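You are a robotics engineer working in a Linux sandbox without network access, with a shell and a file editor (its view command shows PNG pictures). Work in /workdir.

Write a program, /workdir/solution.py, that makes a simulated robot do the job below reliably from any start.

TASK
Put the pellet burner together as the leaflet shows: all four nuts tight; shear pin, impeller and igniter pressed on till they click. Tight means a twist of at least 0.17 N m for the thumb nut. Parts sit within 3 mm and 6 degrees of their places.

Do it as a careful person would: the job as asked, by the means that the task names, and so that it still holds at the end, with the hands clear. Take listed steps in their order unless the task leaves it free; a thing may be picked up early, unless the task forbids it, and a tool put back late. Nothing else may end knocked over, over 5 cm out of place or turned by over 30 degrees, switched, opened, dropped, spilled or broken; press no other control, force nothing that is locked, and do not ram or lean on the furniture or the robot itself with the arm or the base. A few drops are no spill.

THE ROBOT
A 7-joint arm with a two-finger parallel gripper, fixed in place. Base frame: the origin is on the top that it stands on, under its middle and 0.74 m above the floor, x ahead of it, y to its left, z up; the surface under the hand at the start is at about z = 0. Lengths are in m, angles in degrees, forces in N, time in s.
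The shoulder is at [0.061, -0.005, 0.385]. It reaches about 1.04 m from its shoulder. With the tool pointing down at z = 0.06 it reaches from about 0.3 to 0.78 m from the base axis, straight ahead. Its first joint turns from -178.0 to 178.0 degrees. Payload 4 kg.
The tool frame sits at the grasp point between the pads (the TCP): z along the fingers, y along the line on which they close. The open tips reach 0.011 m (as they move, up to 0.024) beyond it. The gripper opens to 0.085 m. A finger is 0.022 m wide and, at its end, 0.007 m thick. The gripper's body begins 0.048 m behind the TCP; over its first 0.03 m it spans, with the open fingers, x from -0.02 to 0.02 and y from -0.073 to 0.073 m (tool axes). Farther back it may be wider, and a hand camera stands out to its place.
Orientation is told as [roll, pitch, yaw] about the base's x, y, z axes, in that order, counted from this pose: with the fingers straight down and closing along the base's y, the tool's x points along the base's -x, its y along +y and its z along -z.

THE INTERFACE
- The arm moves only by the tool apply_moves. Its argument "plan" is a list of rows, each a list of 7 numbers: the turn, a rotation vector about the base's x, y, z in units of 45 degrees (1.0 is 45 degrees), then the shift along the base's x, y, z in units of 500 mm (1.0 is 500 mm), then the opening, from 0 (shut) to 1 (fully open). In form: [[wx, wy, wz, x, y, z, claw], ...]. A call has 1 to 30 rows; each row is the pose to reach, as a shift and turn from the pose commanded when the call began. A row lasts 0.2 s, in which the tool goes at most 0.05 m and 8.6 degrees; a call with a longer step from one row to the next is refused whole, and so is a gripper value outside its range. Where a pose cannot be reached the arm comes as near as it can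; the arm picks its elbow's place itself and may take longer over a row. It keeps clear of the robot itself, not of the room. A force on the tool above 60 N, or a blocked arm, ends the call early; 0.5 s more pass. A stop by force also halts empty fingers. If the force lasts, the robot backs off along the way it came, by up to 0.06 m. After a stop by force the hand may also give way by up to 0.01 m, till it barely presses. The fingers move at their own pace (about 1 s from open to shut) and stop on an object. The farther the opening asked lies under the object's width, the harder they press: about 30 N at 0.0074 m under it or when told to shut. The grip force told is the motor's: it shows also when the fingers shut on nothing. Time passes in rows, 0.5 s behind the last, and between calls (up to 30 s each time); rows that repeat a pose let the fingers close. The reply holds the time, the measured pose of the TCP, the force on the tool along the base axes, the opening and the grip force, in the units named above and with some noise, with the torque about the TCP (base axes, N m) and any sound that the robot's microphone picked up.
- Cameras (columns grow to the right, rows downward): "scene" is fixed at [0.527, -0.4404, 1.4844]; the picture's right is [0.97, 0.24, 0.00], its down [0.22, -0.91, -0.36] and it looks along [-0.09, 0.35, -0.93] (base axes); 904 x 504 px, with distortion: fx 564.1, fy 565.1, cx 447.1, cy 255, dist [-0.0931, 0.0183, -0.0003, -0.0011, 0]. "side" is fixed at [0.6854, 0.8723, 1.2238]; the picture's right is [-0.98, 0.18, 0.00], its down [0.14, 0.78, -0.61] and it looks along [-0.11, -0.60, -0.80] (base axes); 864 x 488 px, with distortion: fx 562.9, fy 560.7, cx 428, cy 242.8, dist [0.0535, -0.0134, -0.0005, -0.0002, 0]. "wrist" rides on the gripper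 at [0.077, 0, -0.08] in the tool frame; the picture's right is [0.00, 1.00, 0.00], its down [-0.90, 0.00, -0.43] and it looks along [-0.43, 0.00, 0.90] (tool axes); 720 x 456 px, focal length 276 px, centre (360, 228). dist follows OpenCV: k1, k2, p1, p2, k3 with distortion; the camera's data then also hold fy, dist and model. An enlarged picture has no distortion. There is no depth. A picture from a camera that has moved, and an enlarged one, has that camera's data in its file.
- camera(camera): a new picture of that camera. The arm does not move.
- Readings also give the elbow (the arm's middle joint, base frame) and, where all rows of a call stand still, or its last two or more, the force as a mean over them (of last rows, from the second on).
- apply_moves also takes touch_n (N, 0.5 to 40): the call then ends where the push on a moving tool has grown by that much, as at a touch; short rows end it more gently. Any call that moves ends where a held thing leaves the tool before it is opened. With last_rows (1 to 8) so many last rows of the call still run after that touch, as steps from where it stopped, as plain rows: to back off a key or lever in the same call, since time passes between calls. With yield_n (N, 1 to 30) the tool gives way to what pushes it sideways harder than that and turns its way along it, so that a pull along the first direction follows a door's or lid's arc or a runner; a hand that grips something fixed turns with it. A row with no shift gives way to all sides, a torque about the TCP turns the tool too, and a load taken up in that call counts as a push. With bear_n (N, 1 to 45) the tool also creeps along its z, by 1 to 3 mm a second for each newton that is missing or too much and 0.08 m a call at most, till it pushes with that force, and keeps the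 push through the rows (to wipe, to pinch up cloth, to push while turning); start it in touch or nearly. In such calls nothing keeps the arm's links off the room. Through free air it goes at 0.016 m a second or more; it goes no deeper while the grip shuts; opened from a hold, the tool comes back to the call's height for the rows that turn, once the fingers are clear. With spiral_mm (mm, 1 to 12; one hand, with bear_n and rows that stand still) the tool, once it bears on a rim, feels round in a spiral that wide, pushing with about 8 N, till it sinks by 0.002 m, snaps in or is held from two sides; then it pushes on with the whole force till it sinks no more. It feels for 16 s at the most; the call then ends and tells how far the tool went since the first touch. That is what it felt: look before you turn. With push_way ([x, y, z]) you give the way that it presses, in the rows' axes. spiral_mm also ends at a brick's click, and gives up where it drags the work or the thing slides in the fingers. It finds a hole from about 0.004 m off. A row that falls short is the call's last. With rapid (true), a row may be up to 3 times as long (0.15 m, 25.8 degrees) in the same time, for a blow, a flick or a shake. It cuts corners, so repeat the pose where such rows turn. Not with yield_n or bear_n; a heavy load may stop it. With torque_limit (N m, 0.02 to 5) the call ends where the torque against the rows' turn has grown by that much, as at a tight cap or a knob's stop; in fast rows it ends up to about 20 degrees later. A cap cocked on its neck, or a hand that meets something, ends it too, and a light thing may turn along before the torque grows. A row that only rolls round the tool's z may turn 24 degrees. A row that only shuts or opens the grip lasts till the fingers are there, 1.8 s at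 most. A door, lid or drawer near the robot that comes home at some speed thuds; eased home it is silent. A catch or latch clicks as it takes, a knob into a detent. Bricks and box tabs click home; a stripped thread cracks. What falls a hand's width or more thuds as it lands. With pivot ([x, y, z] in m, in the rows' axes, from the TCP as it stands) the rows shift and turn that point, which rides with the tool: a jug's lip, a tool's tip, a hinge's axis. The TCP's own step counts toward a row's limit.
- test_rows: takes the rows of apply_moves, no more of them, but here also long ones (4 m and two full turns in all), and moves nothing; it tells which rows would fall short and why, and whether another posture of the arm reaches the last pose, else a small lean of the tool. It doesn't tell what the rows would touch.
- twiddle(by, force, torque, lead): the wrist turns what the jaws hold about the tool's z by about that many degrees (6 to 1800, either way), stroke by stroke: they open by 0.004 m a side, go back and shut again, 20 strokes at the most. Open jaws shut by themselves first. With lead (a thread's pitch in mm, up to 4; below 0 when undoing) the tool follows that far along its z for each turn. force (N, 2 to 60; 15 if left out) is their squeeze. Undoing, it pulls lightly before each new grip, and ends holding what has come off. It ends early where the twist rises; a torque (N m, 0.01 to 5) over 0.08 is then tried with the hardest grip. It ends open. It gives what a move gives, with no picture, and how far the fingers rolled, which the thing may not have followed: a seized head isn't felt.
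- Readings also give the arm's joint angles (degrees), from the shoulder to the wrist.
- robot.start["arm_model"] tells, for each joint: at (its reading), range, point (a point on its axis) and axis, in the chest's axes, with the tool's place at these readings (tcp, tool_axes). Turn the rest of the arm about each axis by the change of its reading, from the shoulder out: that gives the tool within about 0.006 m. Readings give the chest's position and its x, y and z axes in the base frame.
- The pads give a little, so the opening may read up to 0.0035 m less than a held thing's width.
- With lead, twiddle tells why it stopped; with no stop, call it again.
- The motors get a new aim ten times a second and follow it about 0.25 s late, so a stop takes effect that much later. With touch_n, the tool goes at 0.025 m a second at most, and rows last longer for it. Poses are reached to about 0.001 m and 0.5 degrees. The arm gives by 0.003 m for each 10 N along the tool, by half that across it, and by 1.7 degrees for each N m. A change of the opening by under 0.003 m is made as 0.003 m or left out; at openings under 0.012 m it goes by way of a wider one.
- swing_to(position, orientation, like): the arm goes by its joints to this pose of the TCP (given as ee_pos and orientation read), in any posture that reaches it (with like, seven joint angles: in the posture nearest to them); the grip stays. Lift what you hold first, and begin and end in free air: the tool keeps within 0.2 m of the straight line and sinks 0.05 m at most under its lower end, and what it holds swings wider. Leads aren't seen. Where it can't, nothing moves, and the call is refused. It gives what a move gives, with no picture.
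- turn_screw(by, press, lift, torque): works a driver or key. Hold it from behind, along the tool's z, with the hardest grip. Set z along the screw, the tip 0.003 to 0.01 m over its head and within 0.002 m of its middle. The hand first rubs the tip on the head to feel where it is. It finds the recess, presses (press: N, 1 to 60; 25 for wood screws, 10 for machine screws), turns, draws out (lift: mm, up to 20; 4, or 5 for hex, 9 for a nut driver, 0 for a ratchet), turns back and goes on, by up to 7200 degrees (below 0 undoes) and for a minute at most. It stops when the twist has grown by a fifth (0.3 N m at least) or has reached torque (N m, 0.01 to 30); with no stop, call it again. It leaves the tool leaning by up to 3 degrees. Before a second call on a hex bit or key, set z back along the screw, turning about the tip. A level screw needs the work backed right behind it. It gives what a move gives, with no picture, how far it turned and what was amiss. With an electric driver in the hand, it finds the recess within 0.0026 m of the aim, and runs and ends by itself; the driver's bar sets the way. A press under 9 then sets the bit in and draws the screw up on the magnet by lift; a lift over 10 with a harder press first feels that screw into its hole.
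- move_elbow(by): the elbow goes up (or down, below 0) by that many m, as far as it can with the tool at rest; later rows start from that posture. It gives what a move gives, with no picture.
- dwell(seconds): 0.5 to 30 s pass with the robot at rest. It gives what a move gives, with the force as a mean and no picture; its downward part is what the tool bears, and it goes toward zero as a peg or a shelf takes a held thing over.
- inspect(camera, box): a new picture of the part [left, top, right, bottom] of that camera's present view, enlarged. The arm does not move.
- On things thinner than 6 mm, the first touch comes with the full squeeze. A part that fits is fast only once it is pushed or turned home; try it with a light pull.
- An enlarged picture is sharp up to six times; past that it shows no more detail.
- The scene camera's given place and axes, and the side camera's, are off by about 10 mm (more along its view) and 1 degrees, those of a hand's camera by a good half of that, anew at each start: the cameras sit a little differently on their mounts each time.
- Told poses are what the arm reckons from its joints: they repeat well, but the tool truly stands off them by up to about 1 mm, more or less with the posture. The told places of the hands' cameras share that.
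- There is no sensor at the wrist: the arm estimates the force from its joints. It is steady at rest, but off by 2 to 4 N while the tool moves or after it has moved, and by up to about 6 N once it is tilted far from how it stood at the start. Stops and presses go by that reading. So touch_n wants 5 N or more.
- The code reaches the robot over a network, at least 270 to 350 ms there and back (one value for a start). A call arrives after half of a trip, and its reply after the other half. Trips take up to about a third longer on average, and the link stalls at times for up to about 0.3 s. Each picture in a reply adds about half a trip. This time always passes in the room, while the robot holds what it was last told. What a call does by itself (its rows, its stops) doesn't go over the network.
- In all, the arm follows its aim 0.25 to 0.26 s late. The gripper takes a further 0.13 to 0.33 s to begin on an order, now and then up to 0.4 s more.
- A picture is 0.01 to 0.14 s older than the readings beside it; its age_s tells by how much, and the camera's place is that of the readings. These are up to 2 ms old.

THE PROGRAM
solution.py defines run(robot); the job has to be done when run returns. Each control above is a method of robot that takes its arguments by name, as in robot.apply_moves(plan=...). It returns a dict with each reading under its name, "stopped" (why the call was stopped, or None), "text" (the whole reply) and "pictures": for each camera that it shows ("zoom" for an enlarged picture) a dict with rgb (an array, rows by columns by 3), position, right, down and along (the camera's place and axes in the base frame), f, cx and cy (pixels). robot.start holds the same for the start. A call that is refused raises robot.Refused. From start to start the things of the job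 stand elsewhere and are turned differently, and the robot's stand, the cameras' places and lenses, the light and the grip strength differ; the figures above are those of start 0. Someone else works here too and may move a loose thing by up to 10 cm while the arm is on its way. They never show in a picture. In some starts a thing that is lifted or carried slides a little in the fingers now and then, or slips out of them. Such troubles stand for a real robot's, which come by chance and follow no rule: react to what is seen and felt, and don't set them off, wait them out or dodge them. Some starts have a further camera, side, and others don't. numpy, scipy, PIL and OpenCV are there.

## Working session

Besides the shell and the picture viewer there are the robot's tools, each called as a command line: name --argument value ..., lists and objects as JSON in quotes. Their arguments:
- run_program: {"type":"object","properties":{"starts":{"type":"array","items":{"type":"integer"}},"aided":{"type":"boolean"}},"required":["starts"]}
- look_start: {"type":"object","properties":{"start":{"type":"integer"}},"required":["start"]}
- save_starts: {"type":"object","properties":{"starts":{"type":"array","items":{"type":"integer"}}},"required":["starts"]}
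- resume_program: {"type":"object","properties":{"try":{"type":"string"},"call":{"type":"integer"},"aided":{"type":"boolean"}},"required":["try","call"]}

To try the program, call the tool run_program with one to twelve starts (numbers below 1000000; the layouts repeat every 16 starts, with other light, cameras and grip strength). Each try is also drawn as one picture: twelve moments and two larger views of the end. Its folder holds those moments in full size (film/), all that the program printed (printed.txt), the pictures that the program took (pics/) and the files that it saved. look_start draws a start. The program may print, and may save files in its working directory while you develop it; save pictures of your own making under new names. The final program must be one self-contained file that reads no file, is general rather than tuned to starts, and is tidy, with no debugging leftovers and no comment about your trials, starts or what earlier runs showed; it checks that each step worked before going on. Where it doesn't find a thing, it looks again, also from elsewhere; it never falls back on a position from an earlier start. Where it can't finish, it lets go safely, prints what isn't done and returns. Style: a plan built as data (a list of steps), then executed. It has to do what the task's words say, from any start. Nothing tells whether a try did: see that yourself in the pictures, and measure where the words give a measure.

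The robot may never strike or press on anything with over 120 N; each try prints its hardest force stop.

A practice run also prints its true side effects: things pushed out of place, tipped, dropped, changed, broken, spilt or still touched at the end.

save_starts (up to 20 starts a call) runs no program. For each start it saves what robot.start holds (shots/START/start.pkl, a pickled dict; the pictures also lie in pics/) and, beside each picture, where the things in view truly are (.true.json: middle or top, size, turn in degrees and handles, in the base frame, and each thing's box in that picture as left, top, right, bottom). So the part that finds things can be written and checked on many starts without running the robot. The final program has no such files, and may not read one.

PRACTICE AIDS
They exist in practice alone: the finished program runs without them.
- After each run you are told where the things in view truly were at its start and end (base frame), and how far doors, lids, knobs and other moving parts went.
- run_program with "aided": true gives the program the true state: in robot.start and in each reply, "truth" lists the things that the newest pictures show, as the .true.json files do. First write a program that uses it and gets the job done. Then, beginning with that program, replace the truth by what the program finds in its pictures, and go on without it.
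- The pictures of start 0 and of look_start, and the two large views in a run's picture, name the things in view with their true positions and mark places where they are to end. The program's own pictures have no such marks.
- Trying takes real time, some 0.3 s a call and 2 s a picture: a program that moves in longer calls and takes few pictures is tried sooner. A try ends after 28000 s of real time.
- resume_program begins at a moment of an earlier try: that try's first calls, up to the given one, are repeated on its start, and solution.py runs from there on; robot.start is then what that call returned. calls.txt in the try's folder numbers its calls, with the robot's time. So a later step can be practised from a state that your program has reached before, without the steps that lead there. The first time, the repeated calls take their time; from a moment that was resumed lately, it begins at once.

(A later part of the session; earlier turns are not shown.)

run_program --starts '[94,95,96,97,98,99,100,101,102,103,104,105]'

```text
start 94: the program ran to its end; ended at 2137 s after 1090 calls; force stops 0; side effects: none; picture: runs/028_start94/film.png
truly, at the start (base frame, m): fire pot middle [0.363, -0.485, 0.03], turned -70.0 degrees; flame spreader middle [0.429, -0.685, 0.023], turned 101.0 degrees; combustion fan middle [0.471, -0.056, 0.013], turned -89.0 degrees; fan guard middle [0.357, 0.032, 0.004], turned 20.0 degrees; auger motor middle [0.59, 0.104, 0.037], turned 11.0 degrees; nylon bearing middle [0.141, 0.237, 0.014], turned -97.0 degrees; auger middle [0.458, -0.214, 0.02], turned -104.0 degrees; auger cover middle [0.447, 0.093, 0.024], turned -100.0 degrees; pellet funnel middle [0.495, -0.49, 0.023], turned 68.0 degrees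; thumb nut middle [0.081, -0.266, 0.012], turned -89.0 degrees; thumb nut middle [0.233, -0.723, 0.012], turned -172.0 degrees; thumb nut middle [0.499, -0.575, 0.012], turned -154.0 degrees; thumb nut middle [0.132, -0.597, 0.012], turned -20.0 degrees; igniter rod middle [0.199, -0.543, 0.046], turned -77.0 degrees; cooling impeller middle [0.243, 0.141, 0.011], turned -172.0 degrees; shear pin middle [0.208, -0.582, 0.054], turned -77.0 degrees
truly, at the end (base frame, m): fire pot middle [0.279, -0.342, 0.044], turned -90.0 degrees; flame spreader middle [0.279, -0.342, 0.089], turned 44.0 degrees; combustion fan middle [0.358, -0.211, 0.072], turned -90.0 degrees; fan guard middle [0.358, -0.21, 0.089], turned 0.0 degrees; auger motor middle [0.281, -0.102, 0.097], turned -90.0 degrees; nylon bearing middle [0.281, -0.165, 0.074], turned -90.0 degrees; auger middle [0.28, -0.21, 0.078], turned -90.0 degrees; auger cover middle [0.28, -0.242, 0.084], turned -90.0 degrees; pellet funnel middle [0.28, -0.208, 0.12], turned 91.0 degrees; thumb nut middle [0.342, -0.342, 0.074], turned -96.0 degrees; thumb nut middle [0.382, -0.234, 0.104], turned -171.0 degrees; thumb nut middle [0.218, -0.342, 0.074], turned -130.0 degrees; thumb nut middle [0.334, -0.186, 0.104], turned 48.0 degrees; igniter rod middle [0.325, -0.388, 0.05], turned -54.0 degrees; cooling impeller middle [0.287, -0.085, 0.133], turned 130.0 degrees; shear pin middle [0.281, -0.128, 0.083], turned -71.0 degrees
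nut: a move was stopped: stopped in row 2: the held thing left the tool; the commanded pose is now the measured one
igniter: the igniter did not come up
The burner is put together.

start 95: the program ran to its end; ended at 1893 s after 1000 calls; force stops 0; side effects: none; picture: runs/028_start95/film.png
truly, at the start (base frame, m): fire pot middle [0.355, -0.493, 0.03], turned -92.0 degrees; flame spreader middle [0.163, -0.45, 0.023], turned 165.0 degrees; combustion fan middle [0.386, 0.19, 0.013], turned -8.0 degrees; fan guard middle [0.202, 0.265, 0.004], turned 84.0 degrees; auger motor middle [0.296, 0.016, 0.037], turned -88.0 degrees; nylon bearing middle [0.416, 0.036, 0.014], turned 134.0 degrees; auger middle [0.457, -0.208, 0.02], turned -95.0 degrees; auger cover middle [0.506, 0.136, 0.024], turned -24.0 degrees; pellet funnel middle [0.409, -0.585, 0.023], turned -175.0 degrees; thumb nut middle [0.042, -0.631, 0.012], turned 17.0 degrees; thumb nut middle [0.406, -0.663, 0.012], turned 61.0 degrees; thumb nut middle [0.48, -0.415, 0.012], turned -17.0 degrees; thumb nut middle [0.289, -0.724, 0.012], turned 22.0 degrees; igniter rod middle [0.216, -0.534, 0.046], turned -103.0 degrees; cooling impeller middle [0.169, 0.105, 0.011], turned -121.0 degrees; shear pin middle [0.207, -0.573, 0.054], turned -103.0 degrees
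truly, at the end (base frame, m): fire pot middle [0.28, -0.342, 0.044], turned -90.0 degrees; flame spreader middle [0.279, -0.343, 0.089], turned -174.0 degrees; combustion fan middle [0.359, -0.21, 0.072], turned 0.0 degrees; fan guard middle [0.359, -0.211, 0.089], turned 0.0 degrees; auger motor middle [0.281, -0.102, 0.097], turned -90.0 degrees; nylon bearing middle [0.281, -0.165, 0.074], turned 90.0 degrees; auger middle [0.281, -0.21, 0.078], turned -90.0 degrees; auger cover middle [0.28, -0.242, 0.084], turned -90.0 degrees; pellet funnel middle [0.28, -0.208, 0.12], turned -90.0 degrees; thumb nut middle [0.334, -0.186, 0.104], turned 43.0 degrees; thumb nut middle [0.342, -0.342, 0.074], turned 29.0 degrees; thumb nut middle [0.382, -0.234, 0.104], turned -55.0 degrees; thumb nut middle [0.218, -0.342, 0.074], turned 50.0 degrees; igniter rod middle [0.325, -0.388, 0.05], turned -89.0 degrees; cooling impeller middle [0.287, -0.085, 0.133], turned -180.0 degrees; shear pin middle [0.281, -0.128, 0.083], turned -100.0 degrees
The burner is put together.

start 96: the program ran to its end; ended at 2020 s after 1024 calls; force stops 0; side effects: none; picture: runs/028_start96/film.png
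truly, at the start (base frame, m): fire pot middle [0.319, -0.224, 0.03], turned 66.0 degrees; flame spreader middle [-0.031, -0.194, 0.023], turned 45.0 degrees; combustion fan middle [0.441, 0.285, 0.013], turned -157.0 degrees; fan guard middle [0.61, 0.409, 0.004], turned -59.0 degrees; auger motor middle [0.64, 0.185, 0.037], turned -135.0 degrees; nylon bearing middle [0.752, -0.002, 0.014], turned -143.0 degrees; auger middle [0.547, -0.092, 0.02], turned 50.0 degrees; auger cover middle [0.868, 0.065, 0.024], turned 116.0 degrees; pellet funnel middle [0.236, 0.013, 0.023], turned -77.0 degrees; thumb nut middle [0.336, -0.418, 0.012], turned -100.0 degrees; thumb nut middle [0.277, -0.334, 0.012], turned -35.0 degrees; thumb nut middle [0.249, -0.075, 0.012], turned 116.0 degrees; thumb nut middle [0.205, -0.429, 0.012], turned -177.0 degrees; igniter rod middle [0.183, -0.236, 0.046], turned -116.0 degrees; cooling impeller middle [0.736, 0.24, 0.011], turned 152.0 degrees; shear pin middle [0.165, -0.272, 0.054], turned -116.0 degrees
truly, at the end (base frame, m): fire pot middle [0.345, -0.051, 0.044], turned -135.0 degrees; flame spreader middle [0.345, -0.052, 0.089], turned 160.0 degrees; combustion fan middle [0.494, -0.013, 0.072], turned 135.0 degrees; fan guard middle [0.494, -0.013, 0.089], turned -135.0 degrees; auger motor middle [0.516, 0.119, 0.097], turned -135.0 degrees; nylon bearing middle [0.47, 0.074, 0.074], turned -135.0 degrees; auger middle [0.439, 0.043, 0.078], turned -135.0 degrees; auger cover middle [0.415, 0.02, 0.084], turned -135.0 degrees; pellet funnel middle [0.44, 0.044, 0.12], turned -45.0 degrees; thumb nut middle [0.389, -0.095, 0.074], turned -32.0 degrees; thumb nut middle [0.494, 0.022, 0.104], turned -8.0 degrees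; thumb nut middle [0.301, -0.007, 0.074], turned -156.0 degrees; thumb nut middle [0.494, -0.047, 0.104], turned -144.0 degrees; igniter rod middle [0.344, -0.115, 0.05], turned -75.0 degrees; cooling impeller middle [0.532, 0.127, 0.133], turned 145.0 degrees; shear pin middle [0.497, 0.101, 0.083], turned -16.0 degrees
pot: the fingers met something on their way
bearing: the bearing does not go in
bearing: the bearing cannot be fitted as it is held
The burner is put together.

start 97: the program ran to its end; ended at 1870 s after 969 calls; force stops 0; side effects: none; picture: runs/028_start97/film.png
truly, at the start (base frame, m): fire pot middle [0.036, -0.246, 0.03], turned 167.0 degrees; flame spreader middle [0.334, -0.316, 0.023], turned -80.0 degrees; combustion fan middle [0.318, 0.178, 0.013], turned 154.0 degrees; fan guard middle [0.199, 0.242, 0.004], turned -38.0 degrees; auger motor middle [0.286, 0.384, 0.037], turned -172.0 degrees; nylon bearing middle [0.418, 0.265, 0.014], turned 170.0 degrees; auger middle [0.457, -0.184, 0.019], turned -68.0 degrees; auger cover middle [0.504, 0.235, 0.024], turned 89.0 degrees; pellet funnel middle [0.472, -0.331, 0.023], turned 145.0 degrees; thumb nut middle [0.148, -0.398, 0.012], turned -54.0 degrees; thumb nut middle [0.212, -0.468, 0.012], turned 137.0 degrees; thumb nut middle [0.257, -0.626, 0.012], turned -51.0 degrees; thumb nut middle [0.345, -0.613, 0.012], turned 51.0 degrees; igniter rod middle [0.385, -0.414, 0.046], turned -57.0 degrees; cooling impeller middle [0.34, 0.282, 0.011], turned -151.0 degrees; shear pin middle [0.407, -0.447, 0.054], turned -57.0 degrees
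truly, at the end (base frame, m): fire pot middle [0.28, -0.192, 0.044], turned 90.0 degrees; flame spreader middle [0.28, -0.192, 0.089], turned -86.0 degrees; combustion fan middle [0.358, -0.06, 0.072], turned 90.0 degrees; fan guard middle [0.359, -0.06, 0.089], turned -90.0 degrees; auger motor middle [0.281, 0.048, 0.097], turned -90.0 degrees; nylon bearing middle [0.28, -0.016, 0.074], turned 90.0 degrees; auger middle [0.28, -0.06, 0.078], turned -91.0 degrees; auger cover middle [0.28, -0.092, 0.084], turned -90.0 degrees; pellet funnel middle [0.28, -0.057, 0.12], turned 180.0 degrees; thumb nut middle [0.382, -0.085, 0.104], turned -32.0 degrees; thumb nut middle [0.218, -0.192, 0.074], turned 109.0 degrees; thumb nut middle [0.333, -0.036, 0.104], turned -26.0 degrees; thumb nut middle [0.342, -0.192, 0.074], turned 26.0 degrees; igniter rod middle [0.325, -0.238, 0.05], turned -40.0 degrees; cooling impeller middle [0.287, 0.066, 0.133], turned -180.0 degrees; shear pin middle [0.281, 0.022, 0.083], turned 50.0 degrees
The burner is put together.

start 98: the program ran to its end; ended at 1882 s after 966 calls; force stops 0; side effects: none; picture: runs/028_start98/film.png
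truly, at the start (base frame, m): fire pot middle [0.329, -0.349, 0.03], turned 47.0 degrees; flame spreader middle [0.678, -0.314, 0.023], turned 11.0 degrees; combustion fan middle [0.143, 0.265, 0.013], turned -143.0 degrees; fan guard middle [-0.003, 0.3, 0.004], turned 54.0 degrees; auger motor middle [0.355, 0.45, 0.037], turned 173.0 degrees; auger middle [0.481, 0.125, 0.019], turned 132.0 degrees; auger cover middle [0.107, 0.365, 0.024], turned 57.0 degrees; pellet funnel middle [0.639, -0.08, 0.023], turned 108.0 degrees; thumb nut middle [0.512, -0.14, 0.012], turned 72.0 degrees; thumb nut middle [0.473, -0.417, 0.012], turned -150.0 degrees; thumb nut middle [0.573, -0.118, 0.012], turned 142.0 degrees; thumb nut middle [0.782, -0.127, 0.012], turned 8.0 degrees; igniter rod middle [0.474, -0.263, 0.046], turned -53.0 degrees; cooling impeller middle [0.313, 0.273, 0.011], turned -39.0 degrees; shear pin middle [0.499, -0.295, 0.054], turned -53.0 degrees; leaflet middle [0.571, 0.24, 0.133], turned -44.0 degrees
truly, at the end (base frame, m): fire pot middle [0.405, -0.08, 0.044], turned 135.0 degrees; flame spreader middle [0.405, -0.08, 0.089], turned 26.0 degrees; combustion fan middle [0.367, 0.07, 0.072], turned -135.0 degrees; fan guard middle [0.367, 0.07, 0.089], turned 45.0 degrees; auger motor middle [0.235, 0.091, 0.097], turned -45.0 degrees; nylon bearing middle [0.28, 0.045, 0.074], turned 135.0 degrees; auger middle [0.312, 0.015, 0.078], turned -44.0 degrees; auger cover middle [0.334, -0.009, 0.084], turned -45.0 degrees; pellet funnel middle [0.311, 0.015, 0.12], turned 135.0 degrees; thumb nut middle [0.401, 0.069, 0.104], turned 53.0 degrees; thumb nut middle [0.448, -0.035, 0.074], turned -152.0 degrees; thumb nut middle [0.332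, 0.069, 0.104], turned 130.0 degrees; thumb nut middle [0.361, -0.123, 0.074], turned -140.0 degrees; igniter rod middle [0.469, -0.08, 0.05], turned -36.0 degrees; cooling impeller middle [0.227, 0.108, 0.133], turned -65.0 degrees; shear pin middle [0.253, 0.073, 0.083], turned -67.0 degrees
The burner is put together.

start 99: the program ran to its end; ended at 1740 s after 868 calls; force stops 0; side effects: none; picture: runs/028_start99/film.png
truly, at the start (base frame, m): fire pot middle [0.227, -0.445, 0.03], turned 100.0 degrees; flame spreader middle [0.314, -0.665, 0.023], turned -114.0 degrees; combustion fan middle [0.204, 0.088, 0.013], turned -63.0 degrees; fan guard middle [0.243, 0.322, 0.004], turned 108.0 degrees; auger motor middle [0.385, 0.131, 0.037], turned 29.0 degrees; nylon bearing middle [0.469, 0.283, 0.014], turned 81.0 degrees; auger middle [0.465, -0.53, 0.014], turned -93.0 degrees; auger cover middle [0.54, 0.191, 0.024], turned 75.0 degrees; pellet funnel middle [0.375, -0.481, 0.023], turned 49.0 degrees; thumb nut middle [0.143, -0.265, 0.012], turned -160.0 degrees; thumb nut middle [0.339, -0.38, 0.012], turned 37.0 degrees; thumb nut middle [0.09, -0.225, 0.012], turned -173.0 degrees; thumb nut middle [0.036, -0.349, 0.012], turned 85.0 degrees; igniter rod middle [0.222, -0.588, 0.046], turned -121.0 degrees; cooling impeller middle [0.451, 0.015, 0.011], turned -137.0 degrees; shear pin middle [0.201, -0.622, 0.054], turned -121.0 degrees
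truly, at the end (base frame, m): fire pot middle [0.281, -0.292, 0.044], turned 90.0 degrees; flame spreader middle [0.281, -0.293, 0.089], turned -96.0 degrees; combustion fan middle [0.358, -0.159, 0.072], turned -180.0 degrees; fan guard middle [0.359, -0.16, 0.089], turned 90.0 degrees; auger motor middle [0.28, -0.053, 0.097], turned -90.0 degrees; nylon bearing middle [0.28, -0.116, 0.074], turned 91.0 degrees; auger middle [0.281, -0.16, 0.078], turned -90.0 degrees; auger cover middle [0.28, -0.192, 0.084], turned -90.0 degrees; pellet funnel middle [0.28, -0.158, 0.12], turned 90.0 degrees; thumb nut middle [0.342, -0.292, 0.074], turned -157.0 degrees; thumb nut middle [0.382, -0.185, 0.104], turned 45.0 degrees; thumb nut middle [0.218, -0.292, 0.074], turned 159.0 degrees; thumb nut middle [0.333, -0.136, 0.104], turned 108.0 degrees; igniter rod middle [0.325, -0.338, 0.05], turned -100.0 degrees; cooling impeller middle [0.286, -0.036, 0.133], turned -150.0 degrees; shear pin middle [0.28, -0.079, 0.083], turned -111.0 degrees
The burner is put together.

start 100: the program ran to its end; ended at 1866 s after 991 calls; force stops 0; side effects: none; picture: runs/028_start100/film.png
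truly, at the start (base frame, m): fire pot middle [0.31, -0.346, 0.03], turned -82.0 degrees; flame spreader middle [0.571, -0.466, 0.023], turned 171.0 degrees; combustion fan middle [0.146, 0.15, 0.013], turned -71.0 degrees; fan guard middle [0.171, 0.269, 0.004], turned -64.0 degrees; auger motor middle [0.496, 0.287, 0.037], turned -87.0 degrees; nylon bearing middle [0.449, 0.206, 0.014], turned -51.0 degrees; auger middle [0.434, 0.037, 0.013], turned 80.0 degrees; auger cover middle [0.34, 0.395, 0.024], turned 160.0 degrees; pellet funnel middle [0.568, -0.351, 0.023], turned 170.0 degrees; thumb nut middle [0.215, -0.466, 0.012], turned 108.0 degrees; thumb nut middle [0.41, -0.191, 0.012], turned -17.0 degrees; thumb nut middle [0.103, -0.152, 0.012], turned 93.0 degrees; thumb nut middle [0.169, -0.402, 0.012], turned 153.0 degrees; igniter rod middle [0.302, -0.448, 0.046], turned -107.0 degrees; cooling impeller middle [0.281, 0.172, 0.011], turned -136.0 degrees; shear pin middle [0.291, -0.487, 0.054], turned -107.0 degrees
truly, at the end (base frame, m): fire pot middle [0.28, -0.192, 0.044], turned -90.0 degrees; flame spreader middle [0.28, -0.193, 0.089], turned 159.0 degrees; combustion fan middle [0.358, -0.06, 0.072], turned -180.0 degrees; fan guard middle [0.358, -0.06, 0.089], turned -180.0 degrees; auger motor middle [0.28, 0.048, 0.097], turned -89.0 degrees; nylon bearing middle [0.28, -0.016, 0.074], turned -90.0 degrees; auger middle [0.281, -0.06, 0.078], turned -89.0 degrees; auger cover middle [0.28, -0.091, 0.084], turned -90.0 degrees; pellet funnel middle [0.28, -0.057, 0.12], turned 180.0 degrees; thumb nut middle [0.382, -0.085, 0.104], turned 104.0 degrees; thumb nut middle [0.342, -0.192, 0.074], turned -92.0 degrees; thumb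 nut middle [0.218, -0.192, 0.074], turned 78.0 degrees; thumb nut middle [0.334, -0.036, 0.104], turned -178.0 degrees; igniter rod middle [0.325, -0.238, 0.05], turned -79.0 degrees; cooling impeller middle [0.286, 0.065, 0.133], turned -159.0 degrees; shear pin middle [0.281, 0.022, 0.083], turned 20.0 degrees
The burner is put together.

start 101: the program ran to its end; ended at 1811 s after 990 calls; force stops 0; side effects: none; picture: runs/028_start101/film.png
truly, at the start (base frame, m): fire pot middle [0.525, -0.428, 0.03], turned -155.0 degrees; flame spreader middle [0.374, -0.462, 0.023], turned 90.0 degrees; combustion fan middle [0.23, 0.203, 0.013], turned -113.0 degrees; fan guard middle [0.212, 0.295, 0.004], turned 0.0 degrees; auger motor middle [0.518, 0.268, 0.037], turned -3.0 degrees; nylon bearing middle [0.308, 0.233, 0.014], turned 20.0 degrees; auger middle [0.463, -0.099, 0.02], turned -65.0 degrees; auger cover middle [0.384, 0.146, 0.024], turned 21.0 degrees; pellet funnel middle [0.281, -0.344, 0.023], turned 165.0 degrees; thumb nut middle [0.034, -0.505, 0.012], turned 34.0 degrees; thumb nut middle [0.101, -0.247, 0.012], turned -41.0 degrees; thumb nut middle [0.394, -0.379, 0.012], turned 161.0 degrees; thumb nut middle [0.159, -0.464, 0.012], turned -37.0 degrees; igniter rod middle [0.239, -0.488, 0.046], turned -106.0 degrees; cooling impeller middle [0.43, 0.369, 0.011], turned 126.0 degrees; shear pin middle [0.228, -0.526, 0.054], turned -106.0 degrees
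truly, at the end (base frame, m): fire pot middle [0.281, -0.192, 0.044], turned -90.0 degrees; flame spreader middle [0.28, -0.193, 0.089], turned 88.0 degrees; combustion fan middle [0.359, -0.06, 0.072], turned -180.0 degrees; fan guard middle [0.359, -0.059, 0.089], turned -90.0 degrees; auger motor middle [0.279, 0.049, 0.097], turned -90.0 degrees; nylon bearing middle [0.28, -0.016, 0.074], turned -90.0 degrees; auger middle [0.279, -0.059, 0.078], turned -91.0 degrees; auger cover middle [0.28, -0.093, 0.084], turned -90.0 degrees; pellet funnel middle [0.281, -0.059, 0.12], turned 180.0 degrees; thumb nut middle [0.342, -0.192, 0.074], turned 58.0 degrees; thumb nut middle [0.218, -0.192, 0.074], turned -48.0 degrees; thumb nut middle [0.383, -0.085, 0.104], turned 160.0 degrees; thumb nut middle [0.333, -0.036, 0.104], turned -3.0 degrees; igniter rod middle [0.325, -0.238, 0.05], turned -70.0 degrees; cooling impeller middle [0.285, 0.066, 0.133], turned 120.0 degrees; shear pin middle [0.279, 0.023, 0.083], turned 22.0 degrees
The burner is put together.

start 102: the program ran to its end; ended at 1795 s after 865 calls; force stops 0; side effects: none; picture: runs/028_start102/film.png
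truly, at the start (base frame, m): fire pot middle [0.552, 0.023, 0.03], turned -43.0 degrees; flame spreader middle [0.322, -0.208, 0.023], turned 81.0 degrees; combustion fan middle [0.153, 0.538, 0.013], turned -69.0 degrees; fan guard middle [0.381, 0.809, 0.004], turned -114.0 degrees; auger motor middle [0.332, 0.607, 0.037], turned -107.0 degrees; nylon bearing middle [0.464, 0.555, 0.014], turned -52.0 degrees; auger middle [0.449, 0.394, 0.02], turned -93.0 degrees; auger cover middle [0.562, 0.688, 0.024], turned -59.0 degrees; pellet funnel middle [0.392, -0.001, 0.023], turned 16.0 degrees; thumb nut middle [0.131, 0.381, 0.012], turned -164.0 degrees; thumb nut middle [0.463, 0.139, 0.012], turned -140.0 degrees; thumb nut middle [0.203, 0.086, 0.012], turned 93.0 degrees; thumb nut middle [0.292, -0.083, 0.012], turned -106.0 degrees; igniter rod middle [0.288, 0.058, 0.046], turned -84.0 degrees; cooling impeller middle [0.104, 0.651, 0.011], turned -80.0 degrees; shear pin middle [0.293, 0.018, 0.054], turned -84.0 degrees
truly, at the end (base frame, m): fire pot middle [0.281, 0.208, 0.044], turned 90.0 degrees; flame spreader middle [0.282, 0.208, 0.089], turned 165.0 degrees; combustion fan middle [0.358, 0.34, 0.072], turned -90.0 degrees; fan guard middle [0.359, 0.34, 0.089], turned 0.0 degrees; auger motor middle [0.28, 0.448, 0.097], turned -90.0 degrees; nylon bearing middle [0.28, 0.384, 0.074], turned -90.0 degrees; auger middle [0.28, 0.34, 0.078], turned -90.0 degrees; auger cover middle [0.28, 0.309, 0.084], turned -90.0 degrees; pellet funnel middle [0.281, 0.342, 0.12], turned 90.0 degrees; thumb nut middle [0.382, 0.316, 0.104], turned 115.0 degrees; thumb nut middle [0.333, 0.364, 0.104], turned -148.0 degrees; thumb nut middle [0.218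, 0.208, 0.074], turned 87.0 degrees; thumb nut middle [0.342, 0.208, 0.074], turned -90.0 degrees; igniter rod middle [0.325, 0.162, 0.05], turned -70.0 degrees; cooling impeller middle [0.286, 0.465, 0.133], turned -110.0 degrees; shear pin middle [0.28, 0.422, 0.082], turned -31.0 degrees
The burner is put together.

start 103: the program ran to its end; ended at 1743 s after 931 calls; force stops 0; side effects: none; picture: runs/028_start103/film.png
truly, at the start (base frame, m): fire pot middle [0.161, -0.423, 0.03], turned 1.0 degrees; flame spreader middle [0.335, -0.516, 0.023], turned 2.0 degrees; combustion fan middle [0.233, 0.386, 0.013], turned 145.0 degrees; fan guard middle [0.135, 0.315, 0.004], turned -118.0 degrees; auger motor middle [0.327, 0.179, 0.037], turned -110.0 degrees; nylon bearing middle [0.278, 0.304, 0.014], turned -1.0 degrees; auger middle [0.428, 0.202, 0.014], turned 87.0 degrees; auger cover middle [0.542, 0.203, 0.024], turned 120.0 degrees; pellet funnel middle [0.468, -0.207, 0.023], turned -25.0 degrees; thumb nut middle [0.111, -0.279, 0.012], turned 85.0 degrees; thumb nut middle [0.383, -0.298, 0.012], turned 173.0 degrees; thumb nut middle [0.112, -0.142, 0.012], turned 140.0 degrees; thumb nut middle [0.403, -0.481, 0.012], turned -48.0 degrees; igniter rod middle [0.299, -0.336, 0.046], turned -96.0 degrees; cooling impeller middle [0.462, 0.419, 0.011], turned 180.0 degrees; shear pin middle [0.294, -0.375, 0.054], turned -96.0 degrees
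truly, at the end (base frame, m): fire pot middle [0.28, -0.191, 0.044], turned 90.0 degrees; flame spreader middle [0.28, -0.193, 0.089], turned 19.0 degrees; combustion fan middle [0.358, -0.06, 0.072], turned 90.0 degrees; fan guard middle [0.358, -0.06, 0.089], turned 180.0 degrees; auger motor middle [0.28, 0.048, 0.097], turned -90.0 degrees; nylon bearing middle [0.279, -0.016, 0.074], turned -90.0 degrees; auger middle [0.279, -0.06, 0.078], turned -90.0 degrees; auger cover middle [0.28, -0.092, 0.084], turned -90.0 degrees; pellet funnel middle [0.28, -0.058, 0.12], turned 0.0 degrees; thumb nut middle [0.342, -0.192, 0.074], turned 96.0 degrees; thumb nut middle [0.334, -0.036, 0.104], turned -176.0 degrees; thumb nut middle [0.218, -0.192, 0.074], turned 115.0 degrees; thumb nut middle [0.383, -0.085, 0.104], turned -94.0 degrees; igniter rod middle [0.325, -0.238, 0.05], turned -81.0 degrees; cooling impeller middle [0.286, 0.065, 0.133], turned 150.0 degrees; shear pin middle [0.28, 0.022, 0.083], turned 20.0 degrees
The burner is put together.

start 104: the program ran to its end; ended at 1950 s after 1051 calls; force stops 0; side effects: none; picture: runs/028_start104/film.png
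truly, at the start (base frame, m): fire pot middle [0.342, -0.534, 0.03], turned -170.0 degrees; flame spreader middle [0.21, -0.623, 0.023], turned 116.0 degrees; combustion fan middle [0.168, 0.153, 0.013], turned -63.0 degrees; fan guard middle [0.371, 0.344, 0.004], turned -105.0 degrees; auger motor middle [0.282, 0.135, 0.037], turned -103.0 degrees; nylon bearing middle [0.001, 0.278, 0.014], turned -146.0 degrees; auger middle [0.362, -0.055, 0.014], turned 88.0 degrees; auger cover middle [0.433, 0.195, 0.024], turned 35.0 degrees; pellet funnel middle [0.373, -0.285, 0.023], turned -177.0 degrees; thumb nut middle [0.034, -0.415, 0.012], turned 26.0 degrees; thumb nut middle [0.041, -0.253, 0.012], turned -151.0 degrees; thumb nut middle [0.427, -0.433, 0.012], turned 148.0 degrees; thumb nut middle [0.069, -0.641, 0.012], turned 71.0 degrees; igniter rod middle [0.16, -0.469, 0.046], turned -87.0 degrees; cooling impeller middle [0.19, 0.29, 0.011], turned 104.0 degrees; shear pin middle [0.162, -0.509, 0.054], turned -87.0 degrees
truly, at the end (base frame, m): fire pot middle [0.23, -0.242, 0.044], turned -90.0 degrees; flame spreader middle [0.229, -0.243, 0.089], turned 129.0 degrees; combustion fan middle [0.308, -0.11, 0.072], turned -90.0 degrees; fan guard middle [0.308, -0.11, 0.089], turned -180.0 degrees; auger motor middle [0.23, -0.002, 0.097], turned -90.0 degrees; nylon bearing middle [0.23, -0.066, 0.074], turned 89.0 degrees; auger middle [0.23, -0.11, 0.078], turned -90.0 degrees; auger cover middle [0.23, -0.142, 0.084], turned -90.0 degrees; pellet funnel middle [0.229, -0.109, 0.12], turned -180.0 degrees; thumb nut middle [0.292, -0.242, 0.074], turned 26.0 degrees; thumb nut middle [0.168, -0.242, 0.074], turned -174.0 degrees; thumb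 nut middle [0.284, -0.085, 0.104], turned 135.0 degrees; thumb nut middle [0.332, -0.134, 0.104], turned 85.0 degrees; igniter rod middle [0.275, -0.288, 0.05], turned -59.0 degrees; cooling impeller middle [0.236, 0.015, 0.133], turned 40.0 degrees; shear pin middle [0.23, -0.028, 0.083], turned -141.0 degrees
pot: the pot was not where it had been
The burner is put together.

start 105: the program ran to its end; ended at 1863 s after 950 calls; force stops 0; side effects: none; picture: runs/028_start105/film.png
truly, at the start (base frame, m): fire pot middle [0.526, -0.303, 0.03], turned -80.0 degrees; flame spreader middle [0.324, -0.486, 0.023], turned -52.0 degrees; combustion fan middle [0.328, 0.352, 0.013], turned -154.0 degrees; fan guard middle [0.161, 0.307, 0.004], turned -124.0 degrees; auger motor middle [0.31, 0.181, 0.037], turned 119.0 degrees; nylon bearing middle [0.452, 0.354, 0.014], turned -9.0 degrees; auger middle [0.441, 0.006, 0.02], turned -85.0 degrees; auger cover middle [0.432, 0.22, 0.024], turned -90.0 degrees; pellet funnel middle [0.288, -0.377, 0.023], turned 174.0 degrees; thumb nut middle [0.073, -0.478, 0.012], turned 114.0 degrees; thumb nut middle [0.108, -0.16, 0.012], turned 173.0 degrees; thumb nut middle [0.142, -0.086, 0.012], turned -73.0 degrees; thumb nut middle [0.239, -0.539, 0.012], turned 176.0 degrees; igniter rod middle [0.183, -0.34, 0.046], turned -94.0 degrees; cooling impeller middle [0.509, 0.275, 0.011], turned -179.0 degrees; shear pin middle [0.18, -0.38, 0.054], turned -94.0 degrees
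truly, at the end (base frame, m): fire pot middle [0.281, -0.192, 0.044], turned -90.0 degrees; flame spreader middle [0.281, -0.193, 0.089], turned -42.0 degrees; combustion fan middle [0.358, -0.06, 0.072], turned 90.0 degrees; fan guard middle [0.358, -0.06, 0.089], turned 180.0 degrees; auger motor middle [0.28, 0.048, 0.097], turned -90.0 degrees; nylon bearing middle [0.281, -0.015, 0.074], turned -90.0 degrees; auger middle [0.28, -0.059, 0.078], turned -91.0 degrees; auger cover middle [0.279, -0.092, 0.084], turned -90.0 degrees; pellet funnel middle [0.278, -0.058, 0.12], turned -90.0 degrees; thumb nut middle [0.383, -0.085, 0.104], turned 152.0 degrees; thumb nut middle [0.342, -0.192, 0.074], turned 167.0 degrees; thumb nut middle [0.218, -0.192, 0.074], turned -95.0 degrees; thumb nut middle [0.334, -0.035, 0.104], turned -157.0 degrees; igniter rod middle [0.325, -0.238, 0.05], turned -60.0 degrees; cooling impeller middle [0.286, 0.065, 0.133], turned 170.0 degrees; shear pin middle [0.28, 0.022, 0.083], turned 25.0 degrees
guard: the fingers did not close on the guard
guard: the guard was not where it had been
The burner is put together.
```

```bash
cd /workdir; md5sum solution.py runs/028_start94/solution.py; ls runs/028_start94; for s in 94 96 104 105; do echo "== $s"; cat runs/028_start$s/printed.txt; done; grep -il "warning" runs/028_*/printed.txt; for s in $(seq 94 105); do echo -n "$s: "; grep -io "thud[a-z]*\|crack[a-z]*\|click[a-z]*\|snap[a-z]*\|left the tool" runs/028_start$s/calls.txt | sort | uniq -c | tr '\n' ' '; echo; done; head -5 runs/028_start94/calls.txt
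```

```text
2edfb3558fb48e1e5978d02473c35714  solution.py
2edfb3558fb48e1e5978d02473c35714  runs/028_start94/solution.py
calls.txt
film
film.png
pics
printed.txt
solution.py
== 94
nut: a move was stopped: stopped in row 2: the held thing left the tool; the commanded pose is now the measured one
igniter: the igniter did not come up
The burner is put together.
== 96
pot: the fingers met something on their way
bearing: the bearing does not go in
bearing: the bearing cannot be fitted as it is held
The burner is put together.
== 104
pot: the pot was not where it had been
The burner is put together.
== 105
guard: the fingers did not close on the guard
guard: the guard was not where it had been
The burner is put together.
94: 
95: 
96: 
97: 
98: 
99: 
100: 
101: 
102: 
103: 
104: 
105: 
1 5.8 s swing_to
2 6.9 s apply_moves
3 7.3 s camera
4 15.5 s swing_to
5 16.6 s apply_moves
```

View /workdir/runs/028_start94/film.png

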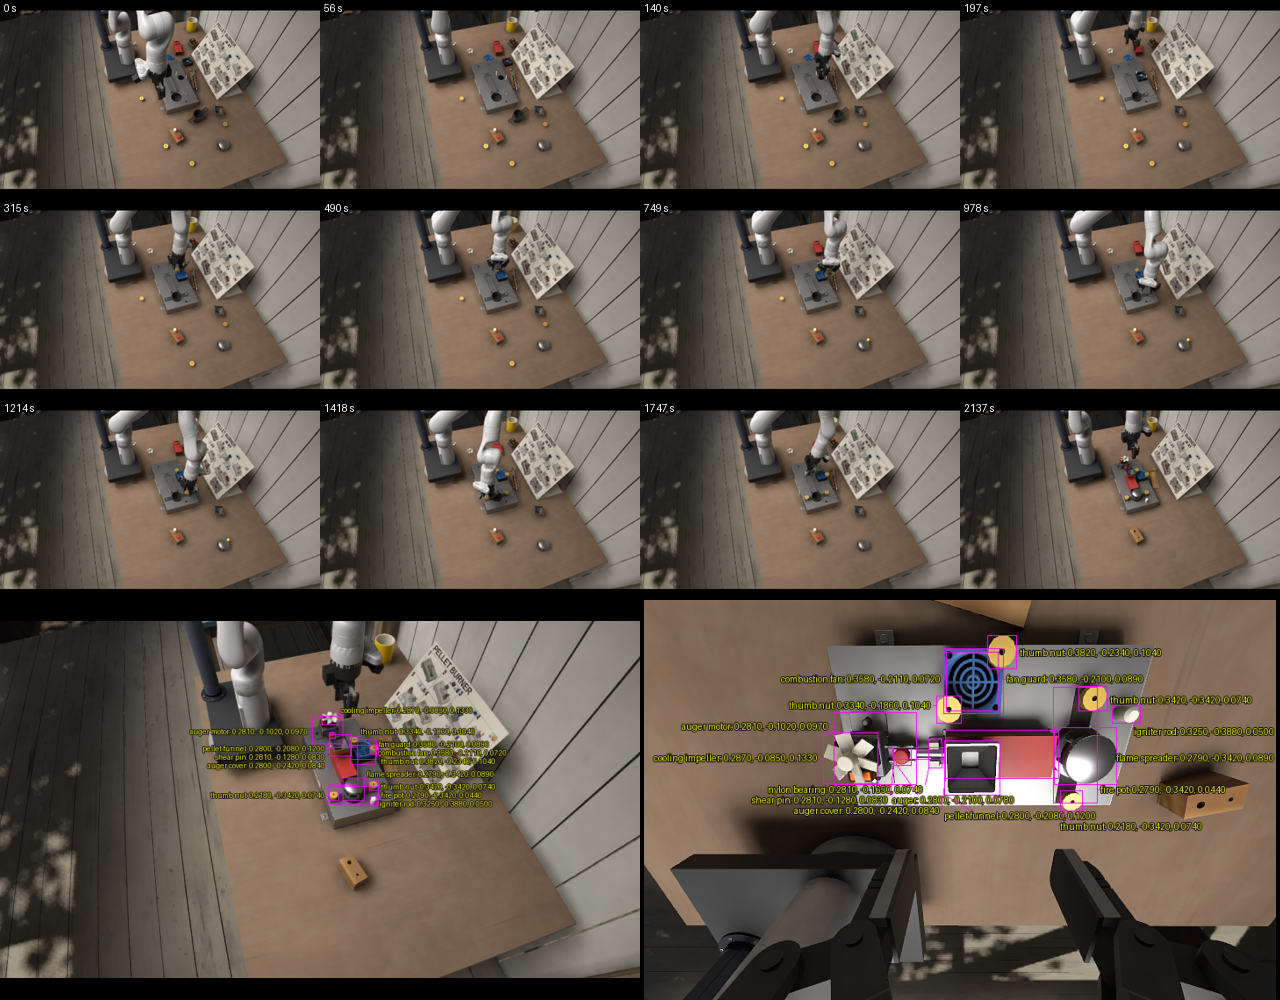

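View /workdir/runs/028_start96/film.png

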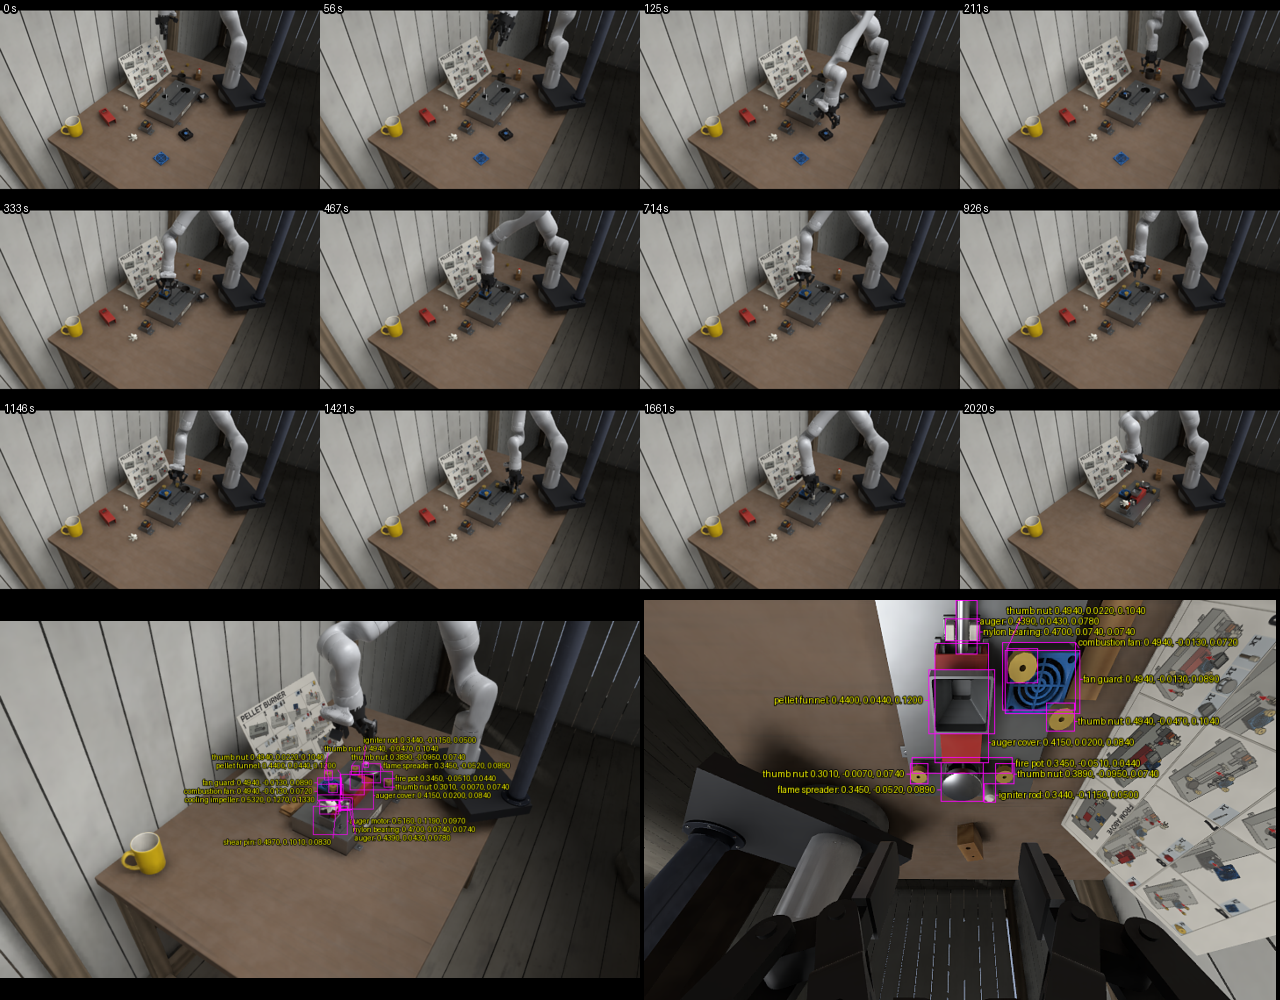

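```bash
cd /workdir; sed -n 330,450p src/i_fitter.py; cat src/j_plan.py; sed -n 1,30p src/a_head.py; grep -n "open(\|np.load\|imread\|imwrite\|pickle\|truth\|print(" solution.py
```

```text
    def line_up(self):
        """Brings the load over the mouth of its seat, and tells how to let go of it."""
        hand, load = self.hand, self.hand.load
        for _ in range(4):
            release = self.release()
            if release is None:
                raise Trouble(f'the {load.kind.name} cannot be fitted as it is held')
            above = at_mm(0, 0, self.step.entry + HOVER) @ release.turn
            hand.travel(self.mouth() @ above @ inverse(hand.in_hand), touch_n=TOUCH + 3)
            close = hand.look(np.vstack([load.corners, load.corners - HOVER * MM * UP]), 0.008)
            self.gauge(close)
            self.sight_seat([close, hand.look()])
            wanted = self.mouth() @ above
            if apart(wanted, load.pose) < 2.5 * MM and angle_between(wanted, load.pose) < 2.5:
                return release
        raise Trouble(f'the {load.kind.name} does not come into line')

    def enter(self, release):
        """Lowers the load through the mouth into its seat; False if it is held up on the way."""
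        hand, step, load = self.hand, self.step, self.hand.load
        above = at_mm(0, 0, max(step.entry, release.drop) + 2.5) @ release.turn
        tool = shifted(self.mouth() @ above, next(self.nudges)) @ inverse(hand.in_hand)
        hand.go([tool])
        hand.settle(tool)
        if step.guide:
            self.sink(self.height_of(load) - step.entry + 7, step.push)
            if self.height_of(load) > step.entry - 2.5:
                return False
            hand.go([shifted(hand.aim, 0.7 * (self.seat() - self.mouth())[:3, 3])])
        self.sink(self.height_of(load) - (release.drop or -2.5), step.push)
        return self.height_of(load) <= release.drop + step.tight + 2

    def put_in(self):
        """Lowers the load into its seat, pushes it home if it is one that clicks, and lets go of it."""
        hand, step = self.hand, self.step
        self.entries += 1
        for _ in range(4):
            release = self.line_up()
            if self.enter(release):
                if step.fasten == 'press_home' and not release.drop:
                    self.push_down(shifted(hand.aim, -self.height_of(hand.load) * MM * UP))
                return self.let_go(release.opening)
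            hand.go([shifted(hand.aim, (step.entry + HOVER - self.height_of(hand.load)) * MM * UP)], step=0.01)
        raise Trouble(f'the {step.part} does not go in')

    # ---- making fast

    def clicked(self):
        return self.step.fasten == 'press_home' and self.hand.was_told(*CLICKS)

    def push_down(self, home):
        """Pushes, harder each time, until there is a click; with the part home, the tool is at that pose."""
        hand = self.hand
        for force in PRESSES:
            if not self.clicked():
                if hand.follow([shifted(home, -(3 + 0.55 * force) * MM * UP)], step=0.0015, touch_n=force):
                    hand.follow([hand.tool])

    def press_home(self, thing):
        """Presses on the part's top with the shut fingers until it clicks."""
        hand, bench, down = self.hand, self.bench, -self.height_of(thing) * MM * UP
        poses = fingertip_poses(bench, apply(thing.pose, thing.kind.model.high * UP))
        best = cheapest([(cost + angle_between(T, hand.aim) / 200, T) for cost, T in poses],
                        lambda T: (0 if bench.hand_gap(shifted(T, down), 0, [thing]) > 3 * MM else np.inf, None))
        if best is None:
            raise Trouble(f'there is no room to press the {thing.kind.name}')
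        tool = best[1]
        hand.go([backed(hand.aim, 0.015)])
        hand.travel(shifted(tool, 0.008 * UP))
        hand.grip(0.0)
        self.push_down(shifted(tool, down))
        hand.go([shifted(tool, 0.015 * UP)])
        hand.grip(0.035)
        if not self.clicked():
            raise Trouble(f'the {thing.kind.name} does not click')

    def rides_over(self, path):
        """Twists along the path, row by row, until the pads ride over the nut's corners; False if the nut goes along."""
        hand, narrowest = self.hand, self.hand.width
        for T in strides([hand.aim, *path], 0.045, 7.6):
            hand.go([T])
            if hand.width > narrowest + CORNER_RISE:
                return True
            narrowest = min(narrowest, hand.width)
        return False

    def screw_down(self, nut):
        """Turns the nut down its stud, stroke by stroke, until it has withstood the pads twice."""
        hand, stroke, width = self.hand, best_stroke(self.bench, nut), nut.kind.grips[0].width * MM
        height, sunk, stops, squeeze = self.height_of(nut), 0.0, 0, width - 7.4 * MM
        hand.travel(backed(stroke[0], 0.03))
        hand.grip(width + STROKE_PLAY)
        self.reach_in(backed(stroke[0], 0.03), stroke[0])
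        hand.load_width = width
        while stops < 2 and sunk < height + 2.5:
            poses = [shifted(T, -min(sunk, height) * MM * UP) for T in stroke]
            hand.go(poses[round(angle_between(hand.aim, poses[0]) / STROKE_STEP)::-1])
            hand.grip(squeeze)
            if not hand.holds():
                break
            squeeze = max(0.0, squeeze + (hand.reply['grip_force'] - NUT_SQUEEZE) * 0.12 * MM)
            path = [hand.aim @ inverse(poses[0]) @ T for T in poses[1:]]
            if sunk > height - 0.9:
                stops += self.rides_over(path) and hand.reply['grip_force'] * CORNER_LEVER > TIGHT
            else:
                hand.go(path)
            sunk += PITCH * angle_between(hand.tool, poses[0]) / 360
            hand.grip(width + STROKE_PLAY)
        hand.grip(width + STROKE_PLAY)
        hand.go([backed(hand.aim, 0.025)])
        self.check(nut, 0 if stops == 2 else self.step.tight)
        if stops < 2:
            raise Trouble('the nut does not come tight')
# ---------------------------------------------------------------- the plan

@dataclass
class Step:
    part: str
    seat: np.ndarray        # on the host, or else on the chassis
    entry: float            # mm over the seat at which the part first meets something
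    host: str = None
    guide: str = None       # a part whose hole it passes on its way to the seat
    covers: tuple = ()      # the parts that it keeps in their places
    fasten: str = None      # the method of Fitter that makes it fast
    tight: float = 0.0      # mm over the seat at which it may stand until then
    drops: tuple = (0,)     # mm over the seat at which it may be let go
    push: float = TOUCH     # N with which it is lowered into the seat


PLAN = [
    Step('fan', at_mm(*FAN_AT, 0), 46),
    Step('pot', at_mm(*POT_AT, -45), 45),
    Step('guard', at_mm(*FAN_AT, 25), 21, covers=('fan',)),
    *(Step('nut', at_mm(*at, 33), 13, covers=('guard',), fasten='screw_down', tight=6.5) for at in FAN_STUDS),
    *(Step('nut', at_mm(*at, 3), 14.2, covers=('pot',), fasten='screw_down', tight=6.5) for at in POT_STUDS),
    Step('bearing', at_mm(-63.7, AXIS, 0), 7),
    Step('motor', at_mm(-145.6, AXIS, 0), 16.1),
    Step('auger', at_mm(43.1, 0, 18.4), 17, 'motor', covers=('bearing', 'motor'), drops=(0, 4, 6, 8, 10, 12, 14)),
    Step('pin', at_mm(43.1, 0, 6.5), 17.8, 'motor', 'auger', covers=('auger',), fasten='press_home', tight=10,
         drops=(0, 6, 10), push=9),
    Step('impeller', at_mm(0, 6, 62.5), 12.1, 'motor', fasten='press_home', tight=3),
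    Step('cover', at_mm(12, AXIS, 0), 32),
    Step('igniter', at_mm(*IGNITER_AT, -48), 48, fasten='press_home', tight=8),
    Step('spreader', at_mm(0, 0, 50.8), 8.5, 'pot'),
    Step('funnel', at_mm(-34.2, 0, 39), 8, 'cover', covers=('cover',)),
]
ATTEMPTS = 14


def left_to_do(fitters):
    return [fitter for fitter in fitters if not fitter.fitted]


def review(fitters):
    """Reopens the steps whose parts nothing keeps in place, as these may have been knocked since."""
    done = [fitter for fitter in fitters if fitter.fitted]
    covered = {part for fitter in done for part in fitter.step.covers}
    for fitter in done:
        if not fitter.step.fasten and fitter.step.part not in covered:
            fitter.reopen()


def strays(fitters):
    """The parts of later steps that lie on the chassis but not in their places, each with its fitter."""
    first, *later = left_to_do(fitters)
    for thing in first.bench.loose():
        own = [fitter for fitter in later if fitter.step.part == thing.kind.name != first.step.part]
        on_chassis = first.bench.over_chassis(thing.middle[None])[0]
        if own and on_chassis and not any(fitter.in_place(thing, fitter.step.tight) for fitter in own):
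            yield own[0], thing


def carry_out(hand, fitters):
    while left_to_do(fitters):
        fitter, stray = next(strays(fitters), (left_to_do(fitters)[0], None))
        try:
            if hand.load and not hand.holds():
                fitter.free_hand()
                review(fitters)
            elif stray:
                fitter.put_by(stray)
            else:
                fitter.fit()
                hand.bench.failures.clear()
        except Trouble as trouble:
            print(f'{fitter.step.part}: {trouble}')
            hand.bench.failures.append(hand.goal)
            fitter.troubles += 1
            if fitter.troubles >= ATTEMPTS:
                raise Trouble(f'the {fitter.step.part} could not be fitted')


def withdraw(hand, fitter):
    """Lays down what is held and takes the hand up and clear."""
    with contextlib.suppress(Trouble):
        if hand.load and hand.holds():
            fitter.free_hand()
    with contextlib.suppress(Trouble):
        if hand.load and hand.holds():
            fitter.sink(hand.load.corners[:, 2].min() / MM + 3)
    with contextlib.suppress(Trouble):
        if hand.load:
            fitter.let_go(min(hand.load_width + 0.01, FULL_OPENING))
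        hand.go([raised(hand.aim, hand.aim[2, 3] + 0.06), hand.kinematics.within_reach(raised(hand.aim, 0.3))])


def run(robot):
    hand = Hand(robot)
    scout = Scout(hand)
    fitters = [Fitter(scout, step) for step in PLAN]
    try:
        scout.set_up()
        scout.survey()
        carry_out(hand, fitters)
        review(fitters)
        carry_out(hand, fitters)
        print('The burner is put together.')
    except Trouble as trouble:
        print(f'Stopped, as {trouble}. Not fitted: {", ".join(fitter.step.part for fitter in left_to_do(fitters))}.')
    withdraw(hand, (left_to_do(fitters) or fitters)[0])
"""Assembles the pellet burner as its leaflet shows.

Every part is found by fitting an edge model to wrist-camera pictures, picked up, measured again in the
fingers, lined up with its seat and set down by touch.  Lengths are in m (models in mm), angles in degrees.
"""
import contextlib
import copy
import functools
import itertools
from dataclasses import dataclass

import cv2
import numpy as np
from scipy.optimize import least_squares
from scipy.spatial import ConvexHull
from scipy.spatial.transform import Rotation

MM = 0.001
UP = np.array([0.0, 0.0, 1.0])


# ---------------------------------------------------------------- poses

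def unit(v):
    v = np.asarray(v, float)
    return v / np.maximum(np.linalg.norm(v, axis=-1, keepdims=True), 1e-12)


def turn(vector):
    """Rotation matrix of a rotation vector in degrees."""
2018:    def reopen(self):
2458:            fitter.reopen()
2484:            print(f'{fitter.step.part}: {trouble}')
2515:        print('The burner is put together.')
2517:        print(f'Stopped, as {trouble}. Not fitted: {", ".join(fitter.step.part for fitter in left_to_do(fitters))}.')
```

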